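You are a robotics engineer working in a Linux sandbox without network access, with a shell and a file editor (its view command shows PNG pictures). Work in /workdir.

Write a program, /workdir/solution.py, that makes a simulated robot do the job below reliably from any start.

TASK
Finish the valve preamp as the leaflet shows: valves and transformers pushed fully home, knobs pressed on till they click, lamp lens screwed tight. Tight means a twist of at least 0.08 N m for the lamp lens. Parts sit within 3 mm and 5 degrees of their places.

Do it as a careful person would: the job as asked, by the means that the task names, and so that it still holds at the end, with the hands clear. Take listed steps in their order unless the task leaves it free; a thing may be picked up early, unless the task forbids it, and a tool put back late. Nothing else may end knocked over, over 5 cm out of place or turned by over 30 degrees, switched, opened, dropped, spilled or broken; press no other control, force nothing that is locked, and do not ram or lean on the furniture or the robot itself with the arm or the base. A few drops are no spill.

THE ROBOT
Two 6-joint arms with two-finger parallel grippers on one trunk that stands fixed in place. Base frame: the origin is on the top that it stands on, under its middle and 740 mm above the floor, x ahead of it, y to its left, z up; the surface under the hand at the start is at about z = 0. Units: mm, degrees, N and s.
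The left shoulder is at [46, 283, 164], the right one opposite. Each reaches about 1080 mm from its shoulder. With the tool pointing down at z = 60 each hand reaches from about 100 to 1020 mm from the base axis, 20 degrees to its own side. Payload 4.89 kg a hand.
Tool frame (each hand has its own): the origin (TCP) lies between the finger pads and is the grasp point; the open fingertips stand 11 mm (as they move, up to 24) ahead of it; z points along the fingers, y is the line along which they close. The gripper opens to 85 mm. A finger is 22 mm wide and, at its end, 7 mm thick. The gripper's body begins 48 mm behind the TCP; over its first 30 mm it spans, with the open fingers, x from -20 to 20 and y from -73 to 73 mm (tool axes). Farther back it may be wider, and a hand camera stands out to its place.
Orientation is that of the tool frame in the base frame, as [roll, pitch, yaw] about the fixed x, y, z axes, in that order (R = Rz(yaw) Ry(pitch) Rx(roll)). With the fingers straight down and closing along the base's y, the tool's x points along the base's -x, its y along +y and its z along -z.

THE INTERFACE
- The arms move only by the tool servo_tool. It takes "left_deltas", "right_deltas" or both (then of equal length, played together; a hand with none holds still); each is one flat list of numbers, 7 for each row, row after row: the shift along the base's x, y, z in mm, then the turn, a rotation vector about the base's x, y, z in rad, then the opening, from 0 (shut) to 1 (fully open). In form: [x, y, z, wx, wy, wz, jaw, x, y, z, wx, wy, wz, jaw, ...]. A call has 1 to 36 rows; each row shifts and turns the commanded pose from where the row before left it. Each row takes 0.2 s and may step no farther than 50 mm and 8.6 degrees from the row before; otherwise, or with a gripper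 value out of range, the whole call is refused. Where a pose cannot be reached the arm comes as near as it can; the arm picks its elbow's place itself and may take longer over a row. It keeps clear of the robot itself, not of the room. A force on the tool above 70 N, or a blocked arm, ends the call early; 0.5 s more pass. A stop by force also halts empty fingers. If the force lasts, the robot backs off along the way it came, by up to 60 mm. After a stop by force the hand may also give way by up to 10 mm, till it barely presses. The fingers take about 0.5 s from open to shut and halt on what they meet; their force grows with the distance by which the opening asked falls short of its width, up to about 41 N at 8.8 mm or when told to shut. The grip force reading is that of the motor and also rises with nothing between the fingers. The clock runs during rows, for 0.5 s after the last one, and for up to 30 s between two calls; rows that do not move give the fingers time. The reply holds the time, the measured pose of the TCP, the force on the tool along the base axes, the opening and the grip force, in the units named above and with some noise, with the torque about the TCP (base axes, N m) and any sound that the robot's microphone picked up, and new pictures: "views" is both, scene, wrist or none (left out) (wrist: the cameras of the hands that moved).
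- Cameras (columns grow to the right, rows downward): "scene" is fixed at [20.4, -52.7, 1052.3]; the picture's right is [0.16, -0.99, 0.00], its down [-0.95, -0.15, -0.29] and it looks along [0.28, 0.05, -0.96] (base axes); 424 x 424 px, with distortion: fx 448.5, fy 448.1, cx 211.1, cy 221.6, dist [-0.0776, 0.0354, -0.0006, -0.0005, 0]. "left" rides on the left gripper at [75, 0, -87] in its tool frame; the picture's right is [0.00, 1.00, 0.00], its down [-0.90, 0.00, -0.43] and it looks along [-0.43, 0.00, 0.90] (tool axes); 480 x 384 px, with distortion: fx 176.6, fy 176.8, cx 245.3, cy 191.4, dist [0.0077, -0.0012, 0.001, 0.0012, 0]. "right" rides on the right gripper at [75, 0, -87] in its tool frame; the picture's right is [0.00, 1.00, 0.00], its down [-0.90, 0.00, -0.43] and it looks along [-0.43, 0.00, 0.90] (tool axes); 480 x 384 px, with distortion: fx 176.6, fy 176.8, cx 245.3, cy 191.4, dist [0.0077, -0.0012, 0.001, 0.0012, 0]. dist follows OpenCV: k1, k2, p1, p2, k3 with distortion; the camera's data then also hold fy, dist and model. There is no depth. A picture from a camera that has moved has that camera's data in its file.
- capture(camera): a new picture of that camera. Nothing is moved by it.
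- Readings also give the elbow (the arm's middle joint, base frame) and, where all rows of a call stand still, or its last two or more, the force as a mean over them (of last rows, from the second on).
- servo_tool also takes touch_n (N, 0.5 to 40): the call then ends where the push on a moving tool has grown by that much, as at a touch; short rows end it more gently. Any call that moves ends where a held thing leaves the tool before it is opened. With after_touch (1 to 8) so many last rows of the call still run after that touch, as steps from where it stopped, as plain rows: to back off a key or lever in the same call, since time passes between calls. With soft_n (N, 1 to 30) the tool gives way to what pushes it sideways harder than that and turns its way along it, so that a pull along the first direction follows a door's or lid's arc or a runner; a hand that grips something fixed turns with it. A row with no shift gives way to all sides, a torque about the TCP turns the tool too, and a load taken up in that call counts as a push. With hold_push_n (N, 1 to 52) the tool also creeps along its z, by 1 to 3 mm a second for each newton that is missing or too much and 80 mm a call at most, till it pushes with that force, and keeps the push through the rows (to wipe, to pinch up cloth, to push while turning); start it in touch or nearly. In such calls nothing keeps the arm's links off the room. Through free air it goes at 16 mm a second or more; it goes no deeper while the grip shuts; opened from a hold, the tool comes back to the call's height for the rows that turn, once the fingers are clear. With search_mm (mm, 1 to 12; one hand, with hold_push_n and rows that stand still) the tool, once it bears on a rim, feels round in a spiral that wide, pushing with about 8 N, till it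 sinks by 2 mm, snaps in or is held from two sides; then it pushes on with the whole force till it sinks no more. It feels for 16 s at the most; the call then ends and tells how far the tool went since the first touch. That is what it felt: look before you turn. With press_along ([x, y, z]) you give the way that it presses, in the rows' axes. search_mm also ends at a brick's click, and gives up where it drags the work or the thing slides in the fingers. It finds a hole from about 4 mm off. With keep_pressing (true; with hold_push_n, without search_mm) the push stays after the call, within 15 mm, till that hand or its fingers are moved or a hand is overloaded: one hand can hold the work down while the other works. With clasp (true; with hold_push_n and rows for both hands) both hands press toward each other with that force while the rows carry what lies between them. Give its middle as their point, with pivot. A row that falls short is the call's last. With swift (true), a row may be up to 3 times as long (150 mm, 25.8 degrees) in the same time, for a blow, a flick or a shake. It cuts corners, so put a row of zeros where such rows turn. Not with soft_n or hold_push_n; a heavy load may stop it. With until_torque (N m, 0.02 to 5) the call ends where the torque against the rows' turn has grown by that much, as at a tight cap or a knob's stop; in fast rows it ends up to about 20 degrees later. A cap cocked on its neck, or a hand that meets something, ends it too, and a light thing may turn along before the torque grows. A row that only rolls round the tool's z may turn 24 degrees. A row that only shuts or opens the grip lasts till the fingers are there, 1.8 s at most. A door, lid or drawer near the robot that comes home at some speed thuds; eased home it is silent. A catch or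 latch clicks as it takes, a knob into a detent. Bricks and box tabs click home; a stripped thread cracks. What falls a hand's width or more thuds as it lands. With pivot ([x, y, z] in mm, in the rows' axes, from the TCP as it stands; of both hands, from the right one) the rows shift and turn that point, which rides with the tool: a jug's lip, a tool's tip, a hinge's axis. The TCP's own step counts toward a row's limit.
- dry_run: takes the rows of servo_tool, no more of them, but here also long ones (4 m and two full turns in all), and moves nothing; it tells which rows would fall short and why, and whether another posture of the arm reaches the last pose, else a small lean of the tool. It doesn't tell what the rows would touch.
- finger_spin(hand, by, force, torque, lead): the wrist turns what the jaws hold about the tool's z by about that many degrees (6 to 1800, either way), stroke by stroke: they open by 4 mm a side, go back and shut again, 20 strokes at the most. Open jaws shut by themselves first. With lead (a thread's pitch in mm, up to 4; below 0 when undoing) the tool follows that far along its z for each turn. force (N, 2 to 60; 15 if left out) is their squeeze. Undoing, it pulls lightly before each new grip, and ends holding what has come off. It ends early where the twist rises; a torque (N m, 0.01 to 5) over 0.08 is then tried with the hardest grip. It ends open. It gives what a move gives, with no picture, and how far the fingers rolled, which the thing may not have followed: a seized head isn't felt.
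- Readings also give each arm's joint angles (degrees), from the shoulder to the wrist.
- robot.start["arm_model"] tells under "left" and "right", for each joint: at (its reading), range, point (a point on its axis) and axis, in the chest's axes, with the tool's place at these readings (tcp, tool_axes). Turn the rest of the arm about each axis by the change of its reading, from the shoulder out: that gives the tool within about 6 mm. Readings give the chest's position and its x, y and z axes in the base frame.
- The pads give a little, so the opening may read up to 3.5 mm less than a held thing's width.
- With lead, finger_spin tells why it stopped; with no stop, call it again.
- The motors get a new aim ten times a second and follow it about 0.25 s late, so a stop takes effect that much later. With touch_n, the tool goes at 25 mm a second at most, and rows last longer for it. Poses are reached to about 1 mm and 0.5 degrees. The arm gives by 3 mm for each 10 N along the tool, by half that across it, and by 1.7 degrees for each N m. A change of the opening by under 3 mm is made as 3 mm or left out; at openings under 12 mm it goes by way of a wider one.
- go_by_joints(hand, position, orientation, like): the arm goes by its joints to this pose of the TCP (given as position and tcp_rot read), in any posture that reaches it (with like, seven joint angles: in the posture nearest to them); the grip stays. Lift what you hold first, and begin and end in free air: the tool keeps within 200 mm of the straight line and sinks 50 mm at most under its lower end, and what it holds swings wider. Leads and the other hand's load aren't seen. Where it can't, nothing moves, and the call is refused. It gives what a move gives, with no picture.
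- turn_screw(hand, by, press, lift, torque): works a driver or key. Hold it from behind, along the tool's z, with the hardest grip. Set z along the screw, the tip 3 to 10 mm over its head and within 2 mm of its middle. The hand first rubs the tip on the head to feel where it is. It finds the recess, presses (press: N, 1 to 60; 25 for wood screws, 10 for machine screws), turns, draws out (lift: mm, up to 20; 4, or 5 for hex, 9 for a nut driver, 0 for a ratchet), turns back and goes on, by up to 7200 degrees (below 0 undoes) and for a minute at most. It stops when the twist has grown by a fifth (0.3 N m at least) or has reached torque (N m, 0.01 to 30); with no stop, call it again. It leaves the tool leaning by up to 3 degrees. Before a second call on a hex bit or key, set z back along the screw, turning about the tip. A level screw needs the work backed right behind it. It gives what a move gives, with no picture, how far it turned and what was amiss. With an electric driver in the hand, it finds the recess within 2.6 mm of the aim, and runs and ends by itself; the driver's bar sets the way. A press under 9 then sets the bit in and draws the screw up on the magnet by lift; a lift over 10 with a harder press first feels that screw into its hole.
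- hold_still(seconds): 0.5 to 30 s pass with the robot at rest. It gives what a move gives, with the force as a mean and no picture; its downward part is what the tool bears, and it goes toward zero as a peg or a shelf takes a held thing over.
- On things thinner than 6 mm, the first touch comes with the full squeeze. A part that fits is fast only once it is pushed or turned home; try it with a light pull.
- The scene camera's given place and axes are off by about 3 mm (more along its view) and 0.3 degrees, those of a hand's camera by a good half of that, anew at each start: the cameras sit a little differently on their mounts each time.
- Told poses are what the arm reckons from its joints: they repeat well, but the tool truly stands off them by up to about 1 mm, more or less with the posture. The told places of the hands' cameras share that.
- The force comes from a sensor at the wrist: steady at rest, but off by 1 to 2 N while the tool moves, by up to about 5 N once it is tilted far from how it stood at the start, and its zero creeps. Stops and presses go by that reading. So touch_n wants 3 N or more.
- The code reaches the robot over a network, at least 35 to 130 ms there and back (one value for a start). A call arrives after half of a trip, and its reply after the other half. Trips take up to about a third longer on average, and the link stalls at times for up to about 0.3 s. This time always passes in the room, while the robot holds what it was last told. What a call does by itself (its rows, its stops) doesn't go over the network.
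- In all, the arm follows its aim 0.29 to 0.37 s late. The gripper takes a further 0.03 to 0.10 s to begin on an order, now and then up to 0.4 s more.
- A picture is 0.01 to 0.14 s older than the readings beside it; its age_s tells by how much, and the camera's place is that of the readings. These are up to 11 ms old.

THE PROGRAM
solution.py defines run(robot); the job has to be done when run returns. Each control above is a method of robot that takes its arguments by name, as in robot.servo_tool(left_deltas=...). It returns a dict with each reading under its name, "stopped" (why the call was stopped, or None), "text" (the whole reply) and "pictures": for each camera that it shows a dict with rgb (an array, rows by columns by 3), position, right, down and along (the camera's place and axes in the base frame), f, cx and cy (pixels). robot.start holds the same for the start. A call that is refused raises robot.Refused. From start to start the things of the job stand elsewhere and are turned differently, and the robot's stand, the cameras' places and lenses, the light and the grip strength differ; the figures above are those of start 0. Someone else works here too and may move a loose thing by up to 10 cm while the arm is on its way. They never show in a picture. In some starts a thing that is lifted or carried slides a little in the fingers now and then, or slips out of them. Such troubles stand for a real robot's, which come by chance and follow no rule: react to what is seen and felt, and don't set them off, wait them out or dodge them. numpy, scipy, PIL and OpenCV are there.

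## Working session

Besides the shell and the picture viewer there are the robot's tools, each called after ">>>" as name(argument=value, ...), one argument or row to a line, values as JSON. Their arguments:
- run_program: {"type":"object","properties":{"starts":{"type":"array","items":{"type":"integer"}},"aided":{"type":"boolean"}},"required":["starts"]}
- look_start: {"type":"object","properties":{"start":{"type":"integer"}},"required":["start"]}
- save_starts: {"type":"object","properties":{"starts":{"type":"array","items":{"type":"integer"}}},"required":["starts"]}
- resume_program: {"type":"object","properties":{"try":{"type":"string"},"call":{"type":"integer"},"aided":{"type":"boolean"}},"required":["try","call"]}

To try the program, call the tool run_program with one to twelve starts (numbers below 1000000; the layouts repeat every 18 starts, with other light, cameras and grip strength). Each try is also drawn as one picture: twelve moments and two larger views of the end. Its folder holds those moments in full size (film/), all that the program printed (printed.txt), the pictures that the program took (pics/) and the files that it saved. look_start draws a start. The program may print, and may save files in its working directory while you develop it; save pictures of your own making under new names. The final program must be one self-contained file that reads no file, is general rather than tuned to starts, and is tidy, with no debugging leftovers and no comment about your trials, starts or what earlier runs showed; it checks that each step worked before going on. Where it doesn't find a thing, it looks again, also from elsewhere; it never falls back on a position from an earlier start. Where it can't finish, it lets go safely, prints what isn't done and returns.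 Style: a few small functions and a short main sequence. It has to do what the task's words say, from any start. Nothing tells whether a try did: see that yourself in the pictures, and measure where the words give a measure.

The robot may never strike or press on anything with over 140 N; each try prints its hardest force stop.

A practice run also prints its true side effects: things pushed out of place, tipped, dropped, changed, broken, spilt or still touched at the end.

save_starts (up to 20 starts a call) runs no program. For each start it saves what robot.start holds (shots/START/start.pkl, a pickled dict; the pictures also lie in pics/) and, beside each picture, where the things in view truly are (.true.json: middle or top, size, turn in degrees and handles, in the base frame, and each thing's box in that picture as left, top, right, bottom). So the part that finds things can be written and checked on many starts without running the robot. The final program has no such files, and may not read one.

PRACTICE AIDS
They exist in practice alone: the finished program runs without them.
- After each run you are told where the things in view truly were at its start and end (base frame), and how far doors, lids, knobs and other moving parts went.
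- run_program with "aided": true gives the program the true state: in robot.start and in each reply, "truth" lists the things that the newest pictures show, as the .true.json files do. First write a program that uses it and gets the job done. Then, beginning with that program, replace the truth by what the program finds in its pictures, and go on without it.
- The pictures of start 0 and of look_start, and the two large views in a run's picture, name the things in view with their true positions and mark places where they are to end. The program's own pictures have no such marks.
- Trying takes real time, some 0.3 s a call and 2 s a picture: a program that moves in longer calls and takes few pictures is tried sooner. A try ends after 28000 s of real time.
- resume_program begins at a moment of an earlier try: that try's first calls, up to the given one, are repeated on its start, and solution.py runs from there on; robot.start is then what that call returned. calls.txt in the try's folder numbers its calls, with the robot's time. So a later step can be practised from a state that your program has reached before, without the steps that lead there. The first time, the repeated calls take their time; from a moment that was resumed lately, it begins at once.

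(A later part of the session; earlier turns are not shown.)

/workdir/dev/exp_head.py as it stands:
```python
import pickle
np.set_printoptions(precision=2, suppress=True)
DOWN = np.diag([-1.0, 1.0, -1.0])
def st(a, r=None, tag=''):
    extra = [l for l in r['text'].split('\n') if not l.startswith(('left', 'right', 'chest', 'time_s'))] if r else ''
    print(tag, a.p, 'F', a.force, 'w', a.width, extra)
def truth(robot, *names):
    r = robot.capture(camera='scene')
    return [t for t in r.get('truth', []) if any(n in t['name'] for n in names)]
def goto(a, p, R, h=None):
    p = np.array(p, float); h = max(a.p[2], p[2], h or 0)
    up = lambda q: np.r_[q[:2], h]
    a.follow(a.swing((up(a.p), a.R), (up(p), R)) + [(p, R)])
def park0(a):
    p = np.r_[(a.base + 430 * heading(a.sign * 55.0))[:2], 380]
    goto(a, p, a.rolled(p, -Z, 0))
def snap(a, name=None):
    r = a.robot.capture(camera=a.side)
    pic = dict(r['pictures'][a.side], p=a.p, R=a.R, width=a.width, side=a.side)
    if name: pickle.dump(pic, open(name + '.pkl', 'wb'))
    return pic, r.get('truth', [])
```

View /workdir/pics/v.png

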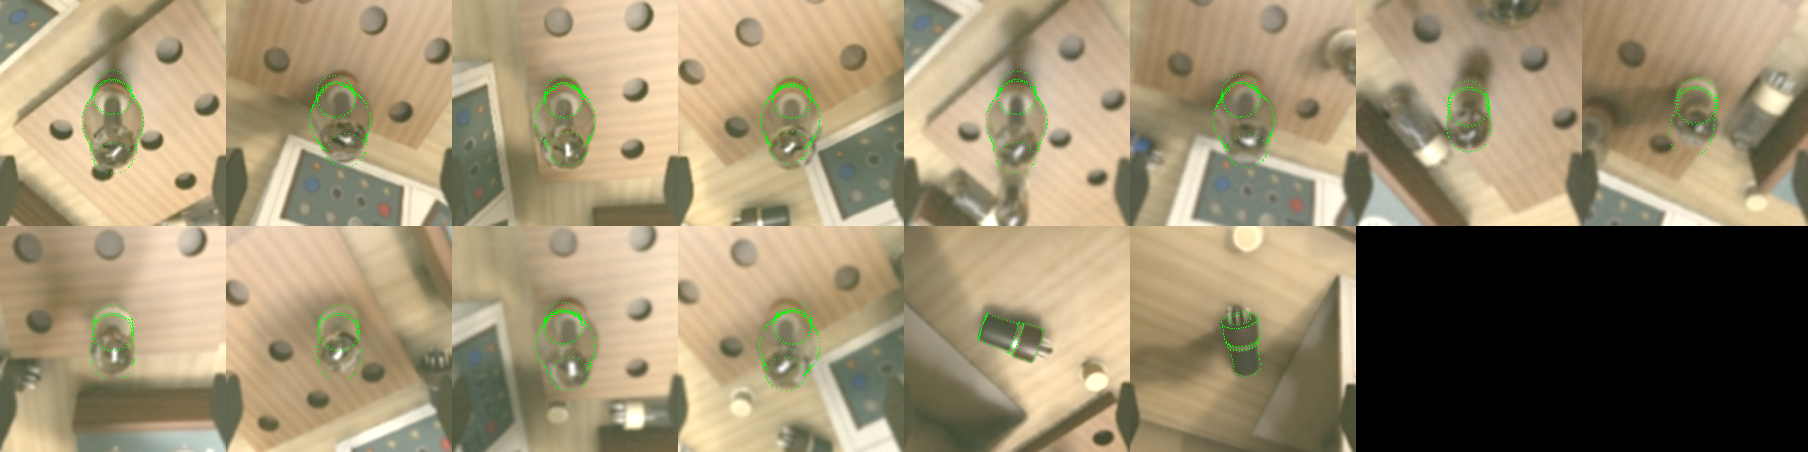

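```bash
cd /workdir && ls -la . src dev data | head -120 && cat build.sh
```

```text
.:
total 76
drwxr-xr-x  9 agent agent  4096 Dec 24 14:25 .
drwxr-xr-x 22 root  root   4096 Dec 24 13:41 ..
-rwxr-xr-x  1 agent agent   345 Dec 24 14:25 build.sh
drwxr-xr-x  2 agent agent  4096 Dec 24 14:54 data
drwxr-xr-x  2 agent agent  4096 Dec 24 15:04 dev
drwxr-xr-x  2 agent agent  4096 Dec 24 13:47 pics
drwxr-xr-x 46 agent agent  4096 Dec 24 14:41 runs
drwxr-xr-x 20 agent agent  4096 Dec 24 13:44 shots
-rw-r--r--  1 agent agent 27803 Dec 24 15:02 solution.py
drwxr-xr-x  2 agent agent  4096 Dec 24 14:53 src
drwxr-xr-x  3 agent agent  4096 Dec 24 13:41 start0
-rw-r--r--  1 agent agent   863 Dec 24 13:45 truths.py

data:
total 625808
drwxr-xr-x 2 agent agent     4096 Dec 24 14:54 .
drwxr-xr-x 9 agent agent     4096 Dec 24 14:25 ..
-rw-r--r-- 1 agent agent      598 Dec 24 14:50 cal0.pkl
-rw-r--r-- 1 agent agent      598 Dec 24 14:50 cal1.pkl
-rw-r--r-- 1 agent agent      598 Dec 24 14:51 cal10.pkl
-rw-r--r-- 1 agent agent      598 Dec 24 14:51 cal12.pkl
-rw-r--r-- 1 agent agent      598 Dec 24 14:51 cal13.pkl
-rw-r--r-- 1 agent agent      598 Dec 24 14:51 cal15.pkl
-rw-r--r-- 1 agent agent      598 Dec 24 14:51 cal16.pkl
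-rw-r--r-- 1 agent agent      598 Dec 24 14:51 cal17.pkl
-rw-r--r-- 1 agent agent      598 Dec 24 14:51 cal3.pkl
-rw-r--r-- 1 agent agent      598 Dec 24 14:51 cal4.pkl
-rw-r--r-- 1 agent agent      598 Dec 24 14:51 cal6.pkl
-rw-r--r-- 1 agent agent      598 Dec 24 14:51 cal7.pkl
-rw-r--r-- 1 agent agent      598 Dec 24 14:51 cal8.pkl
-rw-r--r-- 1 agent agent      598 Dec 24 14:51 cal9.pkl
-rw-r--r-- 1 agent agent    35646 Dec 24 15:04 poses.pkl
-rw-r--r-- 1 agent agent 37649541 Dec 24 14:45 set0.pkl
-rw-r--r-- 1 agent agent 35988723 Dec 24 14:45 set1.pkl
-rw-r--r-- 1 agent agent 38203147 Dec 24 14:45 set10.pkl
-rw-r--r-- 1 agent agent 35988751 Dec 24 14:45 set12.pkl
-rw-r--r-- 1 agent agent 37095899 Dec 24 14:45 set13.pkl
-rw-r--r-- 1 agent agent 38203295 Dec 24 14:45 set15.pkl
-rw-r--r-- 1 agent agent 38203146 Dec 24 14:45 set16.pkl
-rw-r--r-- 1 agent agent 35988899 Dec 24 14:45 set17.pkl
-rw-r--r-- 1 agent agent 37096384 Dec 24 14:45 set3.pkl
-rw-r--r-- 1 agent agent 38203156 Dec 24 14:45 set4.pkl
-rw-r--r-- 1 agent agent 35988678 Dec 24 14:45 set6.pkl
-rw-r--r-- 1 agent agent 38203156 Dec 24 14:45 set7.pkl
-rw-r--r-- 1 agent agent 38203940 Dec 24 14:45 set8.pkl
-rw-r--r-- 1 agent agent 35988705 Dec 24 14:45 set9.pkl
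-rw-r--r-- 1 agent agent  6647637 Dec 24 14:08 survey0.pkl
-rw-r--r-- 1 agent agent  6647936 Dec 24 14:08 survey1.pkl
-rw-r--r-- 1 agent agent  6647784 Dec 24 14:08 survey10.pkl
-rw-r--r-- 1 agent agent  6647637 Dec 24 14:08 survey11.pkl
-rw-r--r-- 1 agent agent  6647955 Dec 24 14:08 survey12.pkl
-rw-r--r-- 1 agent agent  6647637 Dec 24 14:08 survey13.pkl
-rw-r--r-- 1 agent agent  6647637 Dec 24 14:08 survey14.pkl
-rw-r--r-- 1 agent agent  6647942 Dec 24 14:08 survey15.pkl
-rw-r--r-- 1 agent agent  6647942 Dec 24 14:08 survey16.pkl
-rw-r--r-- 1 agent agent  6647955 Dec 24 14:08 survey17.pkl
-rw-r--r-- 1 agent agent  6647936 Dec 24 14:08 survey2.pkl
-rw-r--r-- 1 agent agent  6647637 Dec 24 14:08 survey3.pkl
-rw-r--r-- 1 agent agent  6647637 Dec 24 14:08 survey4.pkl
-rw-r--r-- 1 agent agent  6647936 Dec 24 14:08 survey5.pkl
-rw-r--r-- 1 agent agent  6647778 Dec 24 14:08 survey6.pkl
-rw-r--r-- 1 agent agent  6647637 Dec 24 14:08 survey7.pkl
-rw-r--r-- 1 agent agent  6647942 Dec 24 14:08 survey8.pkl
-rw-r--r-- 1 agent agent  6647955 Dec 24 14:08 survey9.pkl

dev:
total 108
drwxr-xr-x 2 agent agent  4096 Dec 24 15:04 .
drwxr-xr-x 9 agent agent  4096 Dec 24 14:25 ..
-rw-r--r-- 1 agent agent  3164 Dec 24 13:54 ba.py
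-rw-r--r-- 1 agent agent   415 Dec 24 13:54 ba0.pkl
-rw-r--r-- 1 agent agent  2689 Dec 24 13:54 base.py
-rw-r--r-- 1 agent agent  1793 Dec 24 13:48 cam.py
-rw-r--r-- 1 agent agent  1303 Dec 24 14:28 e1.py
-rw-r--r-- 1 agent agent  2261 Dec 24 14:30 e2.py
-rw-r--r-- 1 agent agent   970 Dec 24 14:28 exp_head.py
-rw-r--r-- 1 agent agent   342 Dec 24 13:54 he0.pkl
-rw-r--r-- 1 agent agent 27803 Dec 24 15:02 lib.py
-rw-r--r-- 1 agent agent   851 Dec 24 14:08 mosaic.py
-rw-r--r-- 1 agent agent   988 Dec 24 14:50 off.py
-rw-r--r-- 1 agent agent   564 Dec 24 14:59 setmat.py
-rw-r--r-- 1 agent agent   985 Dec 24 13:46 show.py
-rw-r--r-- 1 agent agent  1139 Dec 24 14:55 t.py
-rw-r--r-- 1 agent agent   506 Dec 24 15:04 t_bad.py
-rw-r--r-- 1 agent agent   790 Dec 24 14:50 t_cal.py
-rw-r--r-- 1 agent agent  2094 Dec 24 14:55 t_fit.py
-rw-r--r-- 1 agent agent  1580 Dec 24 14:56 t_mat.py
-rw-r--r-- 1 agent agent  2080 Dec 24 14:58 t_prof.py

src:
total 44
drwxr-xr-x 2 agent agent 4096 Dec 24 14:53 .
drwxr-xr-x 9 agent agent 4096 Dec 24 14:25 ..
-rw-r--r-- 1 agent agent 1278 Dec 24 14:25 00_head.py
-rw-r--r-- 1 agent agent 7428 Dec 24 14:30 10_arm.py
-rw-r--r-- 1 agent agent 5904 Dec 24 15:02 20_view.py
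-rw-r--r-- 1 agent agent 4041 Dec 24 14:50 30_chassis.py
-rw-r--r-- 1 agent agent 9152 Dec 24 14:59 40_shapes.py
#!/bin/sh
# usage: build.sh [experiment.py]  (with an experiment, the main module is left out unless KEEP=1)
if [ -n "$1" ]; then
  if [ -n "$KEEP" ]; then cat src/*.py dev/exp_head.py "$1" > solution.py; else cat $(ls src/*.py | grep -v main) dev/exp_head.py "$1" > solution.py; fi
else cat src/*.py > solution.py; fi
cat src/*.py > dev/lib.py
```

```bash
cd /workdir && cat src/00_head.py src/10_arm.py src/20_view.py
```

```text
"""Finish the valve preamp: plug in the valves and transformers, press on the knobs, screw in the lens.

The wrist cameras are calibrated on the chassis's sockets and then survey the bench. Each part is
found by fitting its shape to the pictures, picked up where the fingers have room, passed to the
other hand if it has to be set upright, and pushed home by feel. Units: mm, degrees, N.
"""
import itertools
import re
from dataclasses import dataclass, field

import cv2
import numpy as np
from scipy.optimize import least_squares
from scipy.spatial.transform import Rotation

X, Y, Z = np.eye(3)


class Setback(Exception):
    """A step did not work out; the caller may look again and retry."""


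def unit(v):
    return v / np.linalg.norm(v, axis=-1, keepdims=True)


def turn(axis, degrees):
    return Rotation.from_rotvec(np.radians(degrees) * unit(axis)).as_matrix()


def heading(degrees):
    return np.stack([np.cos(np.radians(degrees)), np.sin(np.radians(degrees)), 0 * degrees], -1)


def angle(a, b):
    return np.degrees(np.arccos(np.clip(unit(a) @ unit(b), -1, 1)))


def frame(z, y):
    """Tool axes with the fingers pointing along z and closing as nearly as possible along y."""
    x = unit(np.cross(y, z))
    return np.stack([x, np.cross(z, x), z], -1)


# ---------------------------------------------------------------- the arms

FULL_OPENING = 85.0
TOOL_LENGTH, WRIST_LINK, SIDE_OFFSET, UPPER_ARM, FOREARM = 242.0, 100.0, 134.0, 425.0, 392.0
CAMERA_MOUNT = np.array([75.0, 0.0, -87.0])


def tip_reach(opening):
    """How far the fingertips stand ahead of the TCP at this opening."""
    return np.sqrt(57.5 ** 2 - (opening / 2 - 5.7) ** 2) - 33


def hand_pieces(opening):
    """The gripper as stacks of rectangles (z, x from, x to, y from, y to) in the tool frame."""
    pad, tip = opening / 2, tip_reach(opening)
    finger = np.array([(tip, -11, 11, pad, pad + 7), (tip - 5.5, -11, 11, pad, pad + 7.5),
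                       (tip - 7, -11, 11, pad, pad + 13.5), (tip - 35, -11, 11, pad, pad + 14),
                       (tip - 42, -14, 14, pad, pad + 21), (tip - 49, -16, 16, pad, pad + 31),
                       (-70, -20, 20, 0, max(66, pad + 27)), (-95, -20, 20, 0, 68)])
    body = np.array([(-48, -20, 20, -22, 22), (-78, -32, 32, -40, 40), (-190, -42, 42, -42, 42)])
    camera = np.array([(-68, 30, 105, -28, 28), (-130, 30, 105, -28, 28)])
    return finger, finger * (1, 1, 1, -1, -1), body, camera


def corners(piece):
    return piece[:, [[1, 3, 0], [2, 3, 0], [2, 4, 0], [1, 4, 0]]].astype(float)


def along_line(points, spacing):
    """The polyline through the points (first axis), cut into steps no longer than the spacing."""
    steps = [np.linspace(a, b, int(np.linalg.norm(b - a, axis=-1).max() / spacing) + 1, endpoint=False)
             for a, b in zip(points, points[1:])]
    return np.concatenate(steps + [points[-1:]])


def hand_points(opening):
    """Points on the gripper's surface, densest near the fingertips."""
    rings = [ring for piece in hand_pieces(opening) for ring in along_line(corners(piece), 6)]
    rings = [ring for k, ring in enumerate(rings) if ring[0, 2] > -45 or k % 3 == 0]
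    return np.concatenate([along_line(ring[[0, 1, 2, 3, 0]], 5 if ring[0, 2] > -45 else 14) for ring in rings])


class Arm:
    """One arm: its readings, its kinematics and its plain moves."""

    def __init__(self, robot, side):
        self.robot, self.side, self.sign = robot, side, 1 if side == "left" else -1
        self.base = np.add(robot.start["chest position"], robot.start["arm_model"][side]["point"][0])
        self.offset = np.zeros(3)        # from this arm's reckoning to the common frame
        self.hand_eye = np.zeros(6)      # how its camera sits on the mount
        self.note(robot.start)
        self.opening = min(self.width, FULL_OPENING)

    def note(self, reply):
        self.p = np.array(reply[self.side + "_position"]) + self.offset
        self.R = Rotation.from_euler("xyz", reply[self.side + "_tcp_rot"], degrees=True).as_matrix()
        self.force = np.array(reply[self.side + "_contact_force"])
        self.width = reply[self.side + "_width"]
        return reply

    def wrist_axes(self, p, z):
        """The normal of the arm's plane and the axis of its fifth joint, for a tool at p along z."""
        v = p - TOOL_LENGTH * z - self.base
        lean = np.arcsin(np.minimum(1, SIDE_OFFSET / np.hypot(v[..., 0], v[..., 1])))
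        normal = heading(np.degrees(np.arctan2(v[..., 1], v[..., 0]) + self.sign * lean) + 90)
        return normal, unit(np.cross(z, normal))

    def rolled(self, p, z, roll):
        """Tool axes at p along z with the last joint at this angle."""
        return turn(z, roll) @ frame(z, np.cross(self.wrist_axes(p, z)[1], z))

    def roll(self, p, R):
        x = self.rolled(p, R[:, 2], 0)[:, 0] @ R
        return np.degrees(np.arctan2(-x[1], x[0]))

    def links(self, p, R):
        """Points along the wrist and forearm at this pose, or None if it is out of reach."""
        normal, fifth = self.wrist_axes(p, R[:, 2])
        wrist = p - TOOL_LENGTH * R[:, 2]
        outer = wrist - WRIST_LINK * fifth
        inner = outer + self.sign * SIDE_OFFSET * normal
        span = np.linalg.norm(inner - self.base)
        if not 150 < span < UPPER_ARM + FOREARM - 8 or abs(self.roll(p, R)) > 168 \
                or np.hypot(*(wrist - self.base)[:2]) < SIDE_OFFSET + 30:
            return None
        lift = np.degrees(np.arccos((UPPER_ARM ** 2 + span ** 2 - FOREARM ** 2) / (2 * UPPER_ARM * span)))
        elbow = self.base + UPPER_ARM * turn(normal, -lift) @ unit(inner - self.base)
        return along_line(np.array([wrist, outer, inner, elbow]), 40)

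    def swing(self, start, end):
        """Poses from start to end that go round the arm's base and keep the last joint in its range."""
        def polar(p, R):
            azimuth = np.degrees(np.arctan2(*(p - self.base)[1::-1]))
            return np.r_[azimuth, np.hypot(*(p - self.base)[:2]), p[2], turn(Z, -azimuth) @ R[:, 2], self.roll(p, R)]

        poses = []
        for azimuth, radius, height, *z, roll in np.linspace(polar(*start), polar(*end), 13):
            p = np.r_[(self.base + radius * heading(azimuth))[:2], height]
            poses.append((p, self.rolled(p, turn(Z, azimuth) @ unit(np.array(z)), roll)))
        return poses

    def rows(self, poses, step, step_turn):
        """Rows for servo_tool that lead through the poses in steps of at most this size."""
        poses = [(self.p, self.R)] + list(poses)
        legs = [np.r_[q - p, Rotation.from_matrix(S @ R.T).as_rotvec()] for (p, R), (q, S) in zip(poses, poses[1:])]
        counts = [int(max(np.linalg.norm(leg[:3]) / step, np.degrees(np.linalg.norm(leg[3:])) / step_turn)) + 1
                  for leg in legs]
        return [np.r_[leg / n, self.opening / FULL_OPENING] for leg, n in zip(legs, counts) for _ in range(n)]

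    def still(self, count):
        return [np.r_[np.zeros(6), self.opening / FULL_OPENING]] * count

    def deltas(self, rows):
        return {self.side + "_deltas": np.ravel(rows).tolist()}

    def servo(self, rows, **options):
        return self.note(self.robot.servo_tool(**self.deltas(rows), **options))

    def can_follow(self, poses):
        return "every row is in reach" in self.robot.dry_run(**self.deltas(self.rows(poses, 1000, 90)))["text"]

    def follow(self, poses, step=45):
        """Move through free air and check that the last pose was reached."""
        rows = self.rows(poses, step, 8.2) + self.still(1)
        for first in range(0, len(rows), 36):
            reply = self.servo(rows[first:first + 36])
            if reply["stopped"]:
                raise Setback(f"the {self.side} arm was stopped: {reply['stopped']}")
        if np.linalg.norm(self.p - poses[-1][0]) > 8:
            raise Setback(f"the {self.side} arm fell short")

    def shift(self, by, step=20):
        self.follow([(self.p + by, self.R)], step)

    def settle(self, p, R):
        """Close in on a nearby pose."""
        for _ in range(3):
            if np.linalg.norm(self.p - p) > 0.3 or Rotation.from_matrix(R @ self.R.T).magnitude() > 0.006:
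                self.servo(self.rows([(p, R)], 15, 5) + self.still(2))

    def feel(self, p, R, force, step=4):
        """Move slowly to a pose; tell whether something was touched on the way."""
        rows = self.rows([(p, R)], max(step, np.linalg.norm(p - self.p) / 33), 3)
        return bool(self.servo(rows + self.still(1), touch_n=force)["stopped"])

    def grip(self, opening):
        self.opening = float(np.clip(opening, 0, FULL_OPENING))
        self.servo(self.still(1))
        return self.servo(self.still(2))


# ---------------------------------------------------------------- pictures

CHROMA = np.array([[1, 1, 1], [3, -3, 0], [0, 3, -3]], np.float32).T / 3     # log RGB to brightness and two hues
MATERIALS = {     # brightness, red over green, green over blue, all relative to the table; then their spreads
    "table": (0.00, 0.00, 0.00, 0.15, 0.02, 0.04),
    "rack": (0.01, 0.05, -0.01, 0.20, 0.05, 0.08),
    "paper": (0.01, -0.10, -0.17, 0.47, 0.07, 0.04),
    "cream": (0.26, -0.05, -0.06, 0.21, 0.03, 0.04),
    "ribs": (-0.15, -0.03, 0.03, 0.22, 0.03, 0.05),
    "pins": (-0.19, -0.07, -0.09, 0.38, 0.04, 0.09),
    "glass": (-0.33, -0.08, -0.08, 0.23, 0.05, 0.07),
    "black": (-0.62, -0.15, -0.08, 0.34, 0.07, 0.11),
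    "bakelite": (-0.54, -0.06, -0.03, 0.40, 0.05, 0.11),
    "steel": (-0.07, -0.06, -0.11, 0.40, 0.13, 0.15),
    "brown": (-0.31, 0.21, 0.11, 0.25, 0.08, 0.11),
    "red": (-0.33, 0.54, -0.04, 0.32, 0.20, 0.10),
    "blue": (-0.28, -0.38, -0.59, 0.26, 0.12, 0.11),
    "orange": (-0.19, 0.29, 0.40, 0.20, 0.11, 0.33),
}
MATERIAL_INDEX = {name: k for k, name in enumerate(MATERIALS)}


def blur(image, sigma):
    return cv2.GaussianBlur(image, (0, 0), sigma)


class View:
    """One picture of a wrist camera, without lens distortion, with the hand's own fingers masked."""

    def __init__(self, arm, picture):
        self.arm = arm
        self.lens = np.array([[picture["f"], 0, picture["cx"]], [0, picture["fy"], picture["cy"]], [0, 0, 1]])
        rgb = cv2.undistort(picture["rgb"], self.lens, np.array(picture["dist"], float))
        self.log = blur(np.log(rgb.astype(np.float32) + 10), 0.7)
        self.told = np.array(picture["position"]), np.array([picture[k] for k in ("right", "down", "along")])
        self.place(arm.hand_eye)
        self.clear = np.pad(np.ones(np.subtract(rgb.shape[:2], 8), np.float32), 4)
        self.hide_hand(arm)

    def place(self, hand_eye):
        position, axes = self.told
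        self.origin = position + self.arm.offset + hand_eye[:3] @ axes
        self.axes = Rotation.from_rotvec(np.radians(hand_eye[3:])).as_matrix() @ axes

    def hide_hand(self, arm):
        for piece in hand_pieces(arm.width)[:3]:
            rings = corners(piece) @ arm.R.T + arm.p
            for pair in zip(rings, rings[1:]):
                if ((np.concatenate(pair) - self.origin) @ self.axes[2]).min() > 5:
                    outline = cv2.convexHull(self.project(np.concatenate(pair)).round().astype(np.int32))
                    cv2.fillConvexPoly(self.clear, outline, 0)
                    cv2.polylines(self.clear, [outline], True, 0, 5)

    def project(self, points):
        q = (points - self.origin).astype(np.float32) @ (self.lens @ self.axes).T.astype(np.float32)
        return q[..., :2] / np.maximum(q[..., 2:], 1e-3)

    def sample(self, image, points):
        """The image's values at a two-dimensional array of points in space."""
        return cv2.remap(image, self.project(points), None, cv2.INTER_LINEAR)

    def steepness(self, points):
        return (self.origin[2] - points[..., 2]) / np.linalg.norm(self.origin - points, axis=-1)

    def sort_colours(self):
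        """Work out, for each pixel and material, how surely it shows that and not the bench."""
        colour = self.log @ CHROMA - self.arm.table_colour
        wood = self.clear * (np.hypot(colour[..., 1] - 0.04, colour[..., 2]) < 0.08) * (colour[..., 0] > -1.0) + 1e-3
        scale = 4000 / self.origin[2]
        colour[..., 0] -= blur(wood * colour[..., 0], scale) / blur(wood, scale)
        table = np.array(list(MATERIALS.values()), np.float32)
        distance = (((colour[:, :, None] - table[:, :3]) / table[:, 3:]) ** 2).sum(-1)
        density = (1 + distance / 6) ** -4.5 / table[:, 3:].prod(1)
        rivals = density[..., :2].sum(-1, keepdims=True) - density * (np.arange(len(table)) < 2) + 6
        self.colour = colour
        self.shows = (density / (density + rivals)).astype(np.float16)


def table_colour(views):
    """The commonest colour in the pictures, which is that of the table."""
    colours = np.concatenate([view.log[::4, ::4][view.clear[::4, ::4] > 0] for view in views]) @ CHROMA
    mode = np.median(colours, 0)
    for radius in (0.1, 0.06, 0.04, 0.04):
        mode = np.median(colours[np.hypot(*(colours - mode)[:, 1:].T / [[1], [2]]) < radius], 0)
    return mode


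def grid(centre, half, step, axes=np.eye(3)):
    """A level grid of points round the centre; rows go along the first axis."""
    a, b = np.meshgrid(*[np.arange(-h, h + step / 2, step) for h in half], indexing="ij")
    return centre + a[..., None] * axes[:, 0] + b[..., None] * axes[:, 1]


def fine_detail(views, points, step):
    """What the views show at these points, seen from above, without the slow changes of light."""
    total, weights = 0, 1e-3
    for view in views:
        clear = view.sample(view.clear, points)
        bright = view.sample(view.log, points).mean(-1)
        detail = bright - blur(bright * clear, 12 / step) / (blur(clear, 12 / step) + 1e-3)
        weight = clear * view.steepness(points) ** 8
        total, weights = total + weight * np.clip(detail, -0.6, 0.6), weights + weight
    return (total / weights).astype(np.float32)


def best_match(image, template):
    """The score of the best match and its shift from the middle, in fractions of a cell."""
    dither = 0.03 * (np.indices(image.shape).sum(0) % 2).astype(np.float32)      # so that nothing blank can match
    scores = cv2.matchTemplate(image + dither, template, cv2.TM_CCOEFF_NORMED)
    peak = np.array(np.unravel_index(scores[1:-1, 1:-1].argmax(), np.subtract(scores.shape, 2))) + 1
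    near = scores[peak[0] - 1:peak[0] + 2, peak[1] - 1:peak[1] + 2]
    between = [(c - a) / (2 * (2 * b - a - c) + 1e-9) for a, b, c in (near[:, 1], near[1])]
    return near[1, 1], peak + np.clip(between, -1, 1) - (np.array(scores.shape) - 1) / 2
```

```bash
cd /workdir && cat src/30_chassis.py src/40_shapes.py
```

```text
# ---------------------------------------------------------------- the chassis

SOCKET_TOP, DECK_TOP = 52.0, 50.0
SOCKETS = {"RECTIFIER": (55, 30), "DRIVER": (55, -37), "OUTPUT": (55, -104),
           "MIC IN": (-8, 104), "GAIN A": (-8, 35), "GAIN B": (-8, -35), "LINE OUT": (-8, -104)}
POSTS = {"first shaft": (-60, 104), "second shaft": (-60, 35), "third shaft": (-60, -35), "POWER": (-60, -104)}
SOCKET_POINTS = np.array([(x, y, SOCKET_TOP) for x, y in SOCKETS.values()])
DECK_HALF = (88, 144)


@dataclass
class Placed:
    """Where a thing that stands on the table is."""
    position: np.ndarray
    yaw: float

    @property
    def axes(self):
        return turn(Z, self.yaw)

    def at(self, points):
        return self.position + np.asarray(points, float) @ self.axes.T


def socket_pattern(offsets):
    """A socket's look at these offsets from its middle: a bright disc with nine holes."""
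    radius = np.linalg.norm(offsets[..., :2], axis=-1)
    pins = np.linalg.norm(offsets[..., None, :] - 8.7 * heading(45.0 * np.arange(8)), axis=-1).min(-1)
    return ((radius > 3.6) & (radius < 16) & (pins > 1.9)).astype(np.float32)


def match_deck(views, guess, pattern, step, span, turns):
    """The place near the guess at which the deck looks most like the pattern (one cell a millimetre)."""
    half = np.hypot(*DECK_HALF) + span
    half = step * (half // step)
    seen = fine_detail(views, grid(guess.at(DECK_TOP * Z), (half, half), step, guess.axes), step)
    pattern = np.ascontiguousarray(blur(pattern, 0.5 * step)[::step, ::step])
    middle = (len(seen) - 1) / 2
    found = []
    for by in turns:
        upright = cv2.warpAffine(seen, cv2.getRotationMatrix2D((middle, middle), -by, 1), seen.shape)
        score, shift = best_match(upright, pattern)
        found.append((score, Placed(guess.at(turn(Z, by) @ np.r_[shift * step, 0]), guess.yaw + by)))
    return max(found, key=lambda match: match[0])


def find_deck(views, guess, pattern, span):
    """Search widely for the deck, then closely; give the score of the match and the chassis's place."""
    for step, span, turns in ((4, span, np.arange(-180, 180, 4)), (2, 12, np.arange(-4, 4.1, 1)),
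                              (1, 4, np.arange(-1, 1.01, 0.125))):
        score, guess = match_deck(views, guess, pattern, step, span, turns)
    return score, guess


def bare_deck():
    points = grid(SOCKET_TOP * Z, DECK_HALF, 1)
    pattern = blur(sum(socket_pattern(points - socket) for socket in SOCKET_POINTS), 1.5)
    return pattern - blur(pattern, 12)


def calibrate(views, chassis):
    """From one camera's views of the sockets: how it sits on its mount, and where it sees the chassis."""
    step = 0.5
    template = blur(socket_pattern(grid(0, (12, 12), step)), 1.6)
    sightings = []
    for view, (k, socket) in itertools.product(views, enumerate(chassis.at(SOCKET_POINTS))):
        patch = grid(socket, (20, 20), step, chassis.axes)
        if view.sample(view.clear, patch).min() > 0:
            score, shift = best_match(np.exp(view.sample(view.log, patch).mean(-1)), template)
            if score > 0.7:
                sightings.append((view, k, view.project(socket + chassis.axes @ np.r_[shift * step, 0])))
    if len(sightings) < 10:
        raise Setback("too few sockets were seen")

    def errors(x):
        for view in views:
            view.place(x[:6])
        sockets = Placed(chassis.position + x[6:9], chassis.yaw + x[9]).at(SOCKET_POINTS)
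        misses = [view.project(sockets[k]) - pixel for view, k, pixel in sightings]
        return np.r_[np.ravel(misses), x[:6] * (0.1, 0.1, 0.1, 1, 1, 1), 0.5 * x[8]]

    fit = least_squares(errors, np.zeros(10), slopes(errors), loss="soft_l1", f_scale=0.5)
    calibrate.info = len(sightings), np.sqrt((errors(fit.x)[:-7] ** 2).mean())
    return fit.x[:6], Placed(chassis.position + fit.x[6:9], chassis.yaw + fit.x[9])


def slopes(function, step=0.05):
    return lambda x: np.transpose([(function(x + d) - function(x - d)) / (2 * step) for d in step * np.eye(len(x))])


# ---------------------------------------------------------------- shapes and how they are found

@dataclass
class Shape:
    """Points on a thing's surface, with their normals, areas, materials and, on edges, the edges' directions."""
    points: np.ndarray
    normals: np.ndarray
    areas: np.ndarray
    materials: np.ndarray
    edges: np.ndarray
    curved: np.ndarray

    @staticmethod
    def of(samples):
        return Shape(*[np.array(column) for column in zip(*samples)])


def lathe(profile, spacing):
    """The shape that a profile of (height, radius, material up to there) makes round its axis."""
    samples = []
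    middle = profile[-1][0] / 2
    steps = np.diff([point[:2] for point in profile], axis=0)
    sharp = [True] + [angle(a, b) > 35 or p[2] != q[2] for a, b, p, q in zip(steps, steps[1:], profile[1:], profile[2:])] + [True]
    for k, (rise, flare) in enumerate(steps):
        length, material = np.hypot(rise, flare), profile[k + 1][2]
        count = int(length / spacing) + 1
        rings = [((n + 0.5) / count, False) for n in range(count)]
        rings += [(end, True) for end in (0, 1) if sharp[k + end] and material != "pins" and spacing < 5]
        for t, is_edge in rings:
            height, radius = profile[k][0] + t * rise, profile[k][1] + t * flare
            around = int(2 * np.pi * radius / spacing) + 1
            for out in heading((np.arange(around) + t * count / 2) * 360 / around) if radius > 1 else ():
                samples.append((radius * out + (height - middle) * Z, (rise * out - flare * Z) / length,
                                0 if is_edge else length / count * 2 * np.pi * radius / around, MATERIAL_INDEX[material],
                                np.cross(Z, out) * is_edge, not is_edge and rise > 0 and material != "pins"))
    return Shape.of(samples)


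def panels(faces, lines, spacing):
    """The shape made of flat faces (corner, two sides, material) with edges along the given lines."""
    samples = []
    for corner, first, second, material in faces:
        normal = np.cross(first, second)
        shares = [(np.arange(n) + 0.5) / n for n in (int(np.linalg.norm(side) / spacing) + 1 for side in (first, second))]
        area = np.linalg.norm(normal) / len(shares[0]) / len(shares[1])
        samples += [(corner + a * first + b * second, unit(normal), area, MATERIAL_INDEX[material], 0 * Z, False)
                    for a, b in itertools.product(*shares)]
    for line in lines:
        line = along_line(np.array(line, float), spacing / 2)
        samples += [((p + q) / 2, Z, 0, 0, unit(q - p), False) for p, q in zip(line, line[1:])]
    return Shape.of(samples)


def colour_match(shape, positions, axes, views):
    """For each pose, how well every material of the shape shows where it should (0 to 1)."""
    on = shape.areas > 0
    materials = shape.materials[on]
    members = (materials[:, None] == np.unique(materials)) * shape.areas[on, None]
    points = (positions[:, None] + shape.points[on] @ axes.transpose(0, 2, 1)).astype(np.float32)
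    agreed, seen = np.zeros((2, len(positions), members.shape[1]))
    for view in views:
        steepness = view.steepness(positions) if len(views) > 6 else np.ones(len(positions))
        near = np.flatnonzero(steepness > 0.75)
        u, v = np.clip(view.project(points[near]) + 0.5, 0, np.subtract(view.clear.shape[::-1], 1)).astype(int).T
        toward = np.einsum("pi,pij->pj", unit(view.origin - positions[near]), axes[near])
        weights = np.maximum(toward @ shape.normals[on].T, 0) * view.clear[v.T, u.T] * steepness[near, None] ** 6
        agreed[near] += weights * view.shows[v.T, u.T, materials] @ members
        seen[near] += weights @ members
    shares = np.sqrt(seen) + 1e-9
    return np.exp((shares * np.log(0.03 + agreed / (seen + 0.02 * members.sum(0)))).sum(1) / shares.sum(1))


def outline(shape, position, axes, view):
    """Pairs of points, in the shape's frame, just either side of the edges that this view shows."""
    sight = (view.origin - position) @ axes - shape.points
    facing = (unit(sight) * shape.normals).sum(1)
    rim = shape.curved & (np.abs(facing) < 0.11)
    shown = rim | (shape.edges.any(1) & (facing > 0.1))
    across = np.where(rim[:, None], shape.normals, np.cross(shape.edges, sight))[shown]
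    across = unit(across) * 1.2 * np.linalg.norm(sight[shown], axis=1, keepdims=True) / view.lens[0, 0]
    pairs = np.stack([shape.points[shown] + across, shape.points[shown] - across])
    return pairs[:, view.sample(view.clear, position + pairs @ axes.T).min(0) > 0.99] if shown.any() else pairs


def edge_match(outlines, positions, axes, views):
    """For each pose, how strongly the pictures change across its edges (0 to 1)."""
    strengths = [np.zeros((len(positions), 20))]
    for pairs, view in zip(outlines, views):
        if pairs.size:
            outer, inner = (view.sample(view.log, positions[:, None] + side @ axes.transpose(0, 2, 1)) for side in pairs)
            change = np.linalg.norm((outer - inner) @ CHROMA * (1, 2, 1.5), axis=-1)
            strengths.append(change / (change + 0.3))
    return np.concatenate(strengths, 1).mean(1)


def nearest(views, point, count=5):
    """The views that show this point best."""
    def merit(view):
        return view.sample(view.clear, point[None, None])[0, 0] * view.steepness(point) ** 2 / np.linalg.norm(view.origin - point)
    return sorted((view for view in views if merit(view) > 0), key=merit, reverse=True)[:count]


def refine(shape, position, axes, views, spread, rounds=12):
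    """Fit a pose to the views; the spread holds the likely errors along and about the pose's own axes."""
    random = np.random.default_rng(0)
    root = np.diag(np.array(spread, float))
    for k in range(rounds):
        steps = random.standard_normal((120, 6)) @ root
        steps[0] = 0
        positions = position + steps[:, :3] @ axes.T
        turned = axes @ Rotation.from_rotvec(np.radians(steps[:, 3:])).as_matrix()
        colours = colour_match(shape, positions, turned, views)
        edges = edge_match([outline(shape, position, axes, view) for view in views], positions, turned, views)
        best = np.argsort(-(edges + colours * (0.5 if k < rounds / 2 else 0.2)))[:15]
        mean = steps[best].mean(0)
        position, axes = position + axes @ mean[:3], axes @ Rotation.from_rotvec(np.radians(mean[3:])).as_matrix()
        root = np.linalg.qr(np.vstack([0.45 * root, 0.22 * (steps[best] - mean), 0.4 * mean]), "r")
    return position, axes, colours[best[0]], edges[best[0]]


def search(shape, positions, axes, views, count, apart):
    """The few poses, well apart from each other, at which the shape's colours match best."""
    scores = np.concatenate([colour_match(shape, positions[k:k + 4000], axes[k:k + 4000], views)
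                             for k in range(0, len(positions), 4000)] + [np.zeros(0)])
    found = []
    while len(found) < count and scores.max(initial=0) > 0.12:
        k = scores.argmax()
        found.append((positions[k], axes[k]))
        scores[(np.linalg.norm(positions - positions[k], axis=1) < apart) & (axes[:, :, 2] @ axes[k, :, 2] > 0.3)] = 0
    return found


@dataclass(eq=False)
class Kind:
    """A kind of part: its profile from the foot up, and how it sits when it is home."""
    name: str
    profile: list
    pins: float = 14.0

    def __post_init__(self):
        self.heights, self.radii = np.array([point[:2] for point in self.profile], float).T
        self.length, self.radius = self.heights[-1], self.radii.max()
        self.rough, self.fine = lathe(self.profile, min(9, self.length / 4)), lathe(self.profile, min(3, self.length / 10))


def plug(name, base, base_top, body):
    return Kind(name, [(0, 0, None), (0, 4, "pins"), (3, 9.5, "pins"), (14, 9.5, "pins"),
                       (14, 15.8, base), (base_top, 15.8, base)] + body)


def glass(*points):
    return [(height, radius, "glass") for height, radius in points]


def transformer(colour, length):
    return plug(f"{colour} transformer", "black", 19.5,
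                [(19.5, 17, colour), (31.5, 17, colour), (36.5, 17.3, "steel"), (length - 1, 17, colour), (length, 0, colour)])


TALL = plug("tall glass valve", "brown", 32, glass((32, 14.6), (54, 19.2), (62, 20.6), (68, 21.2), (74, 20.4),
                                                   (92, 14.4), (103, 13.2), (108, 11), (111, 6), (112, 0)))
SHORT = plug("short glass valve", "cream", 32, glass((32, 14.4), (66, 14.4), (75, 12.9), (79.5, 10.7), (83, 6), (84, 0)))
METAL = plug("metal valve", "bakelite", 32,
             [(32, 14.7, "steel"), (36.5, 14.7, "steel"), (36.5, 12.7, "steel"), (65, 12.7, "black"), (66, 0, "black")])
RED, BLUE = transformer("red", 58), transformer("blue", 68)
KNOB = Kind("knob", [(0, 0, None), (0, 13.3, "cream"), (1.5, 13.3, "cream"), (3.5, 10.8, "cream"), (19.5, 10.4, "ribs"),
                     (20, 0, "cream")], pins=0)
LENS = Kind("lamp lens", [(0, 0, None), (0, 10.6, "steel"), (11, 10.6, "steel"), (12, 9.4, "steel"), (15, 8.6, "orange"),
                          (17.7, 6.3, "orange"), (19.4, 3.4, "orange"), (20, 0, "orange")], pins=0)
```

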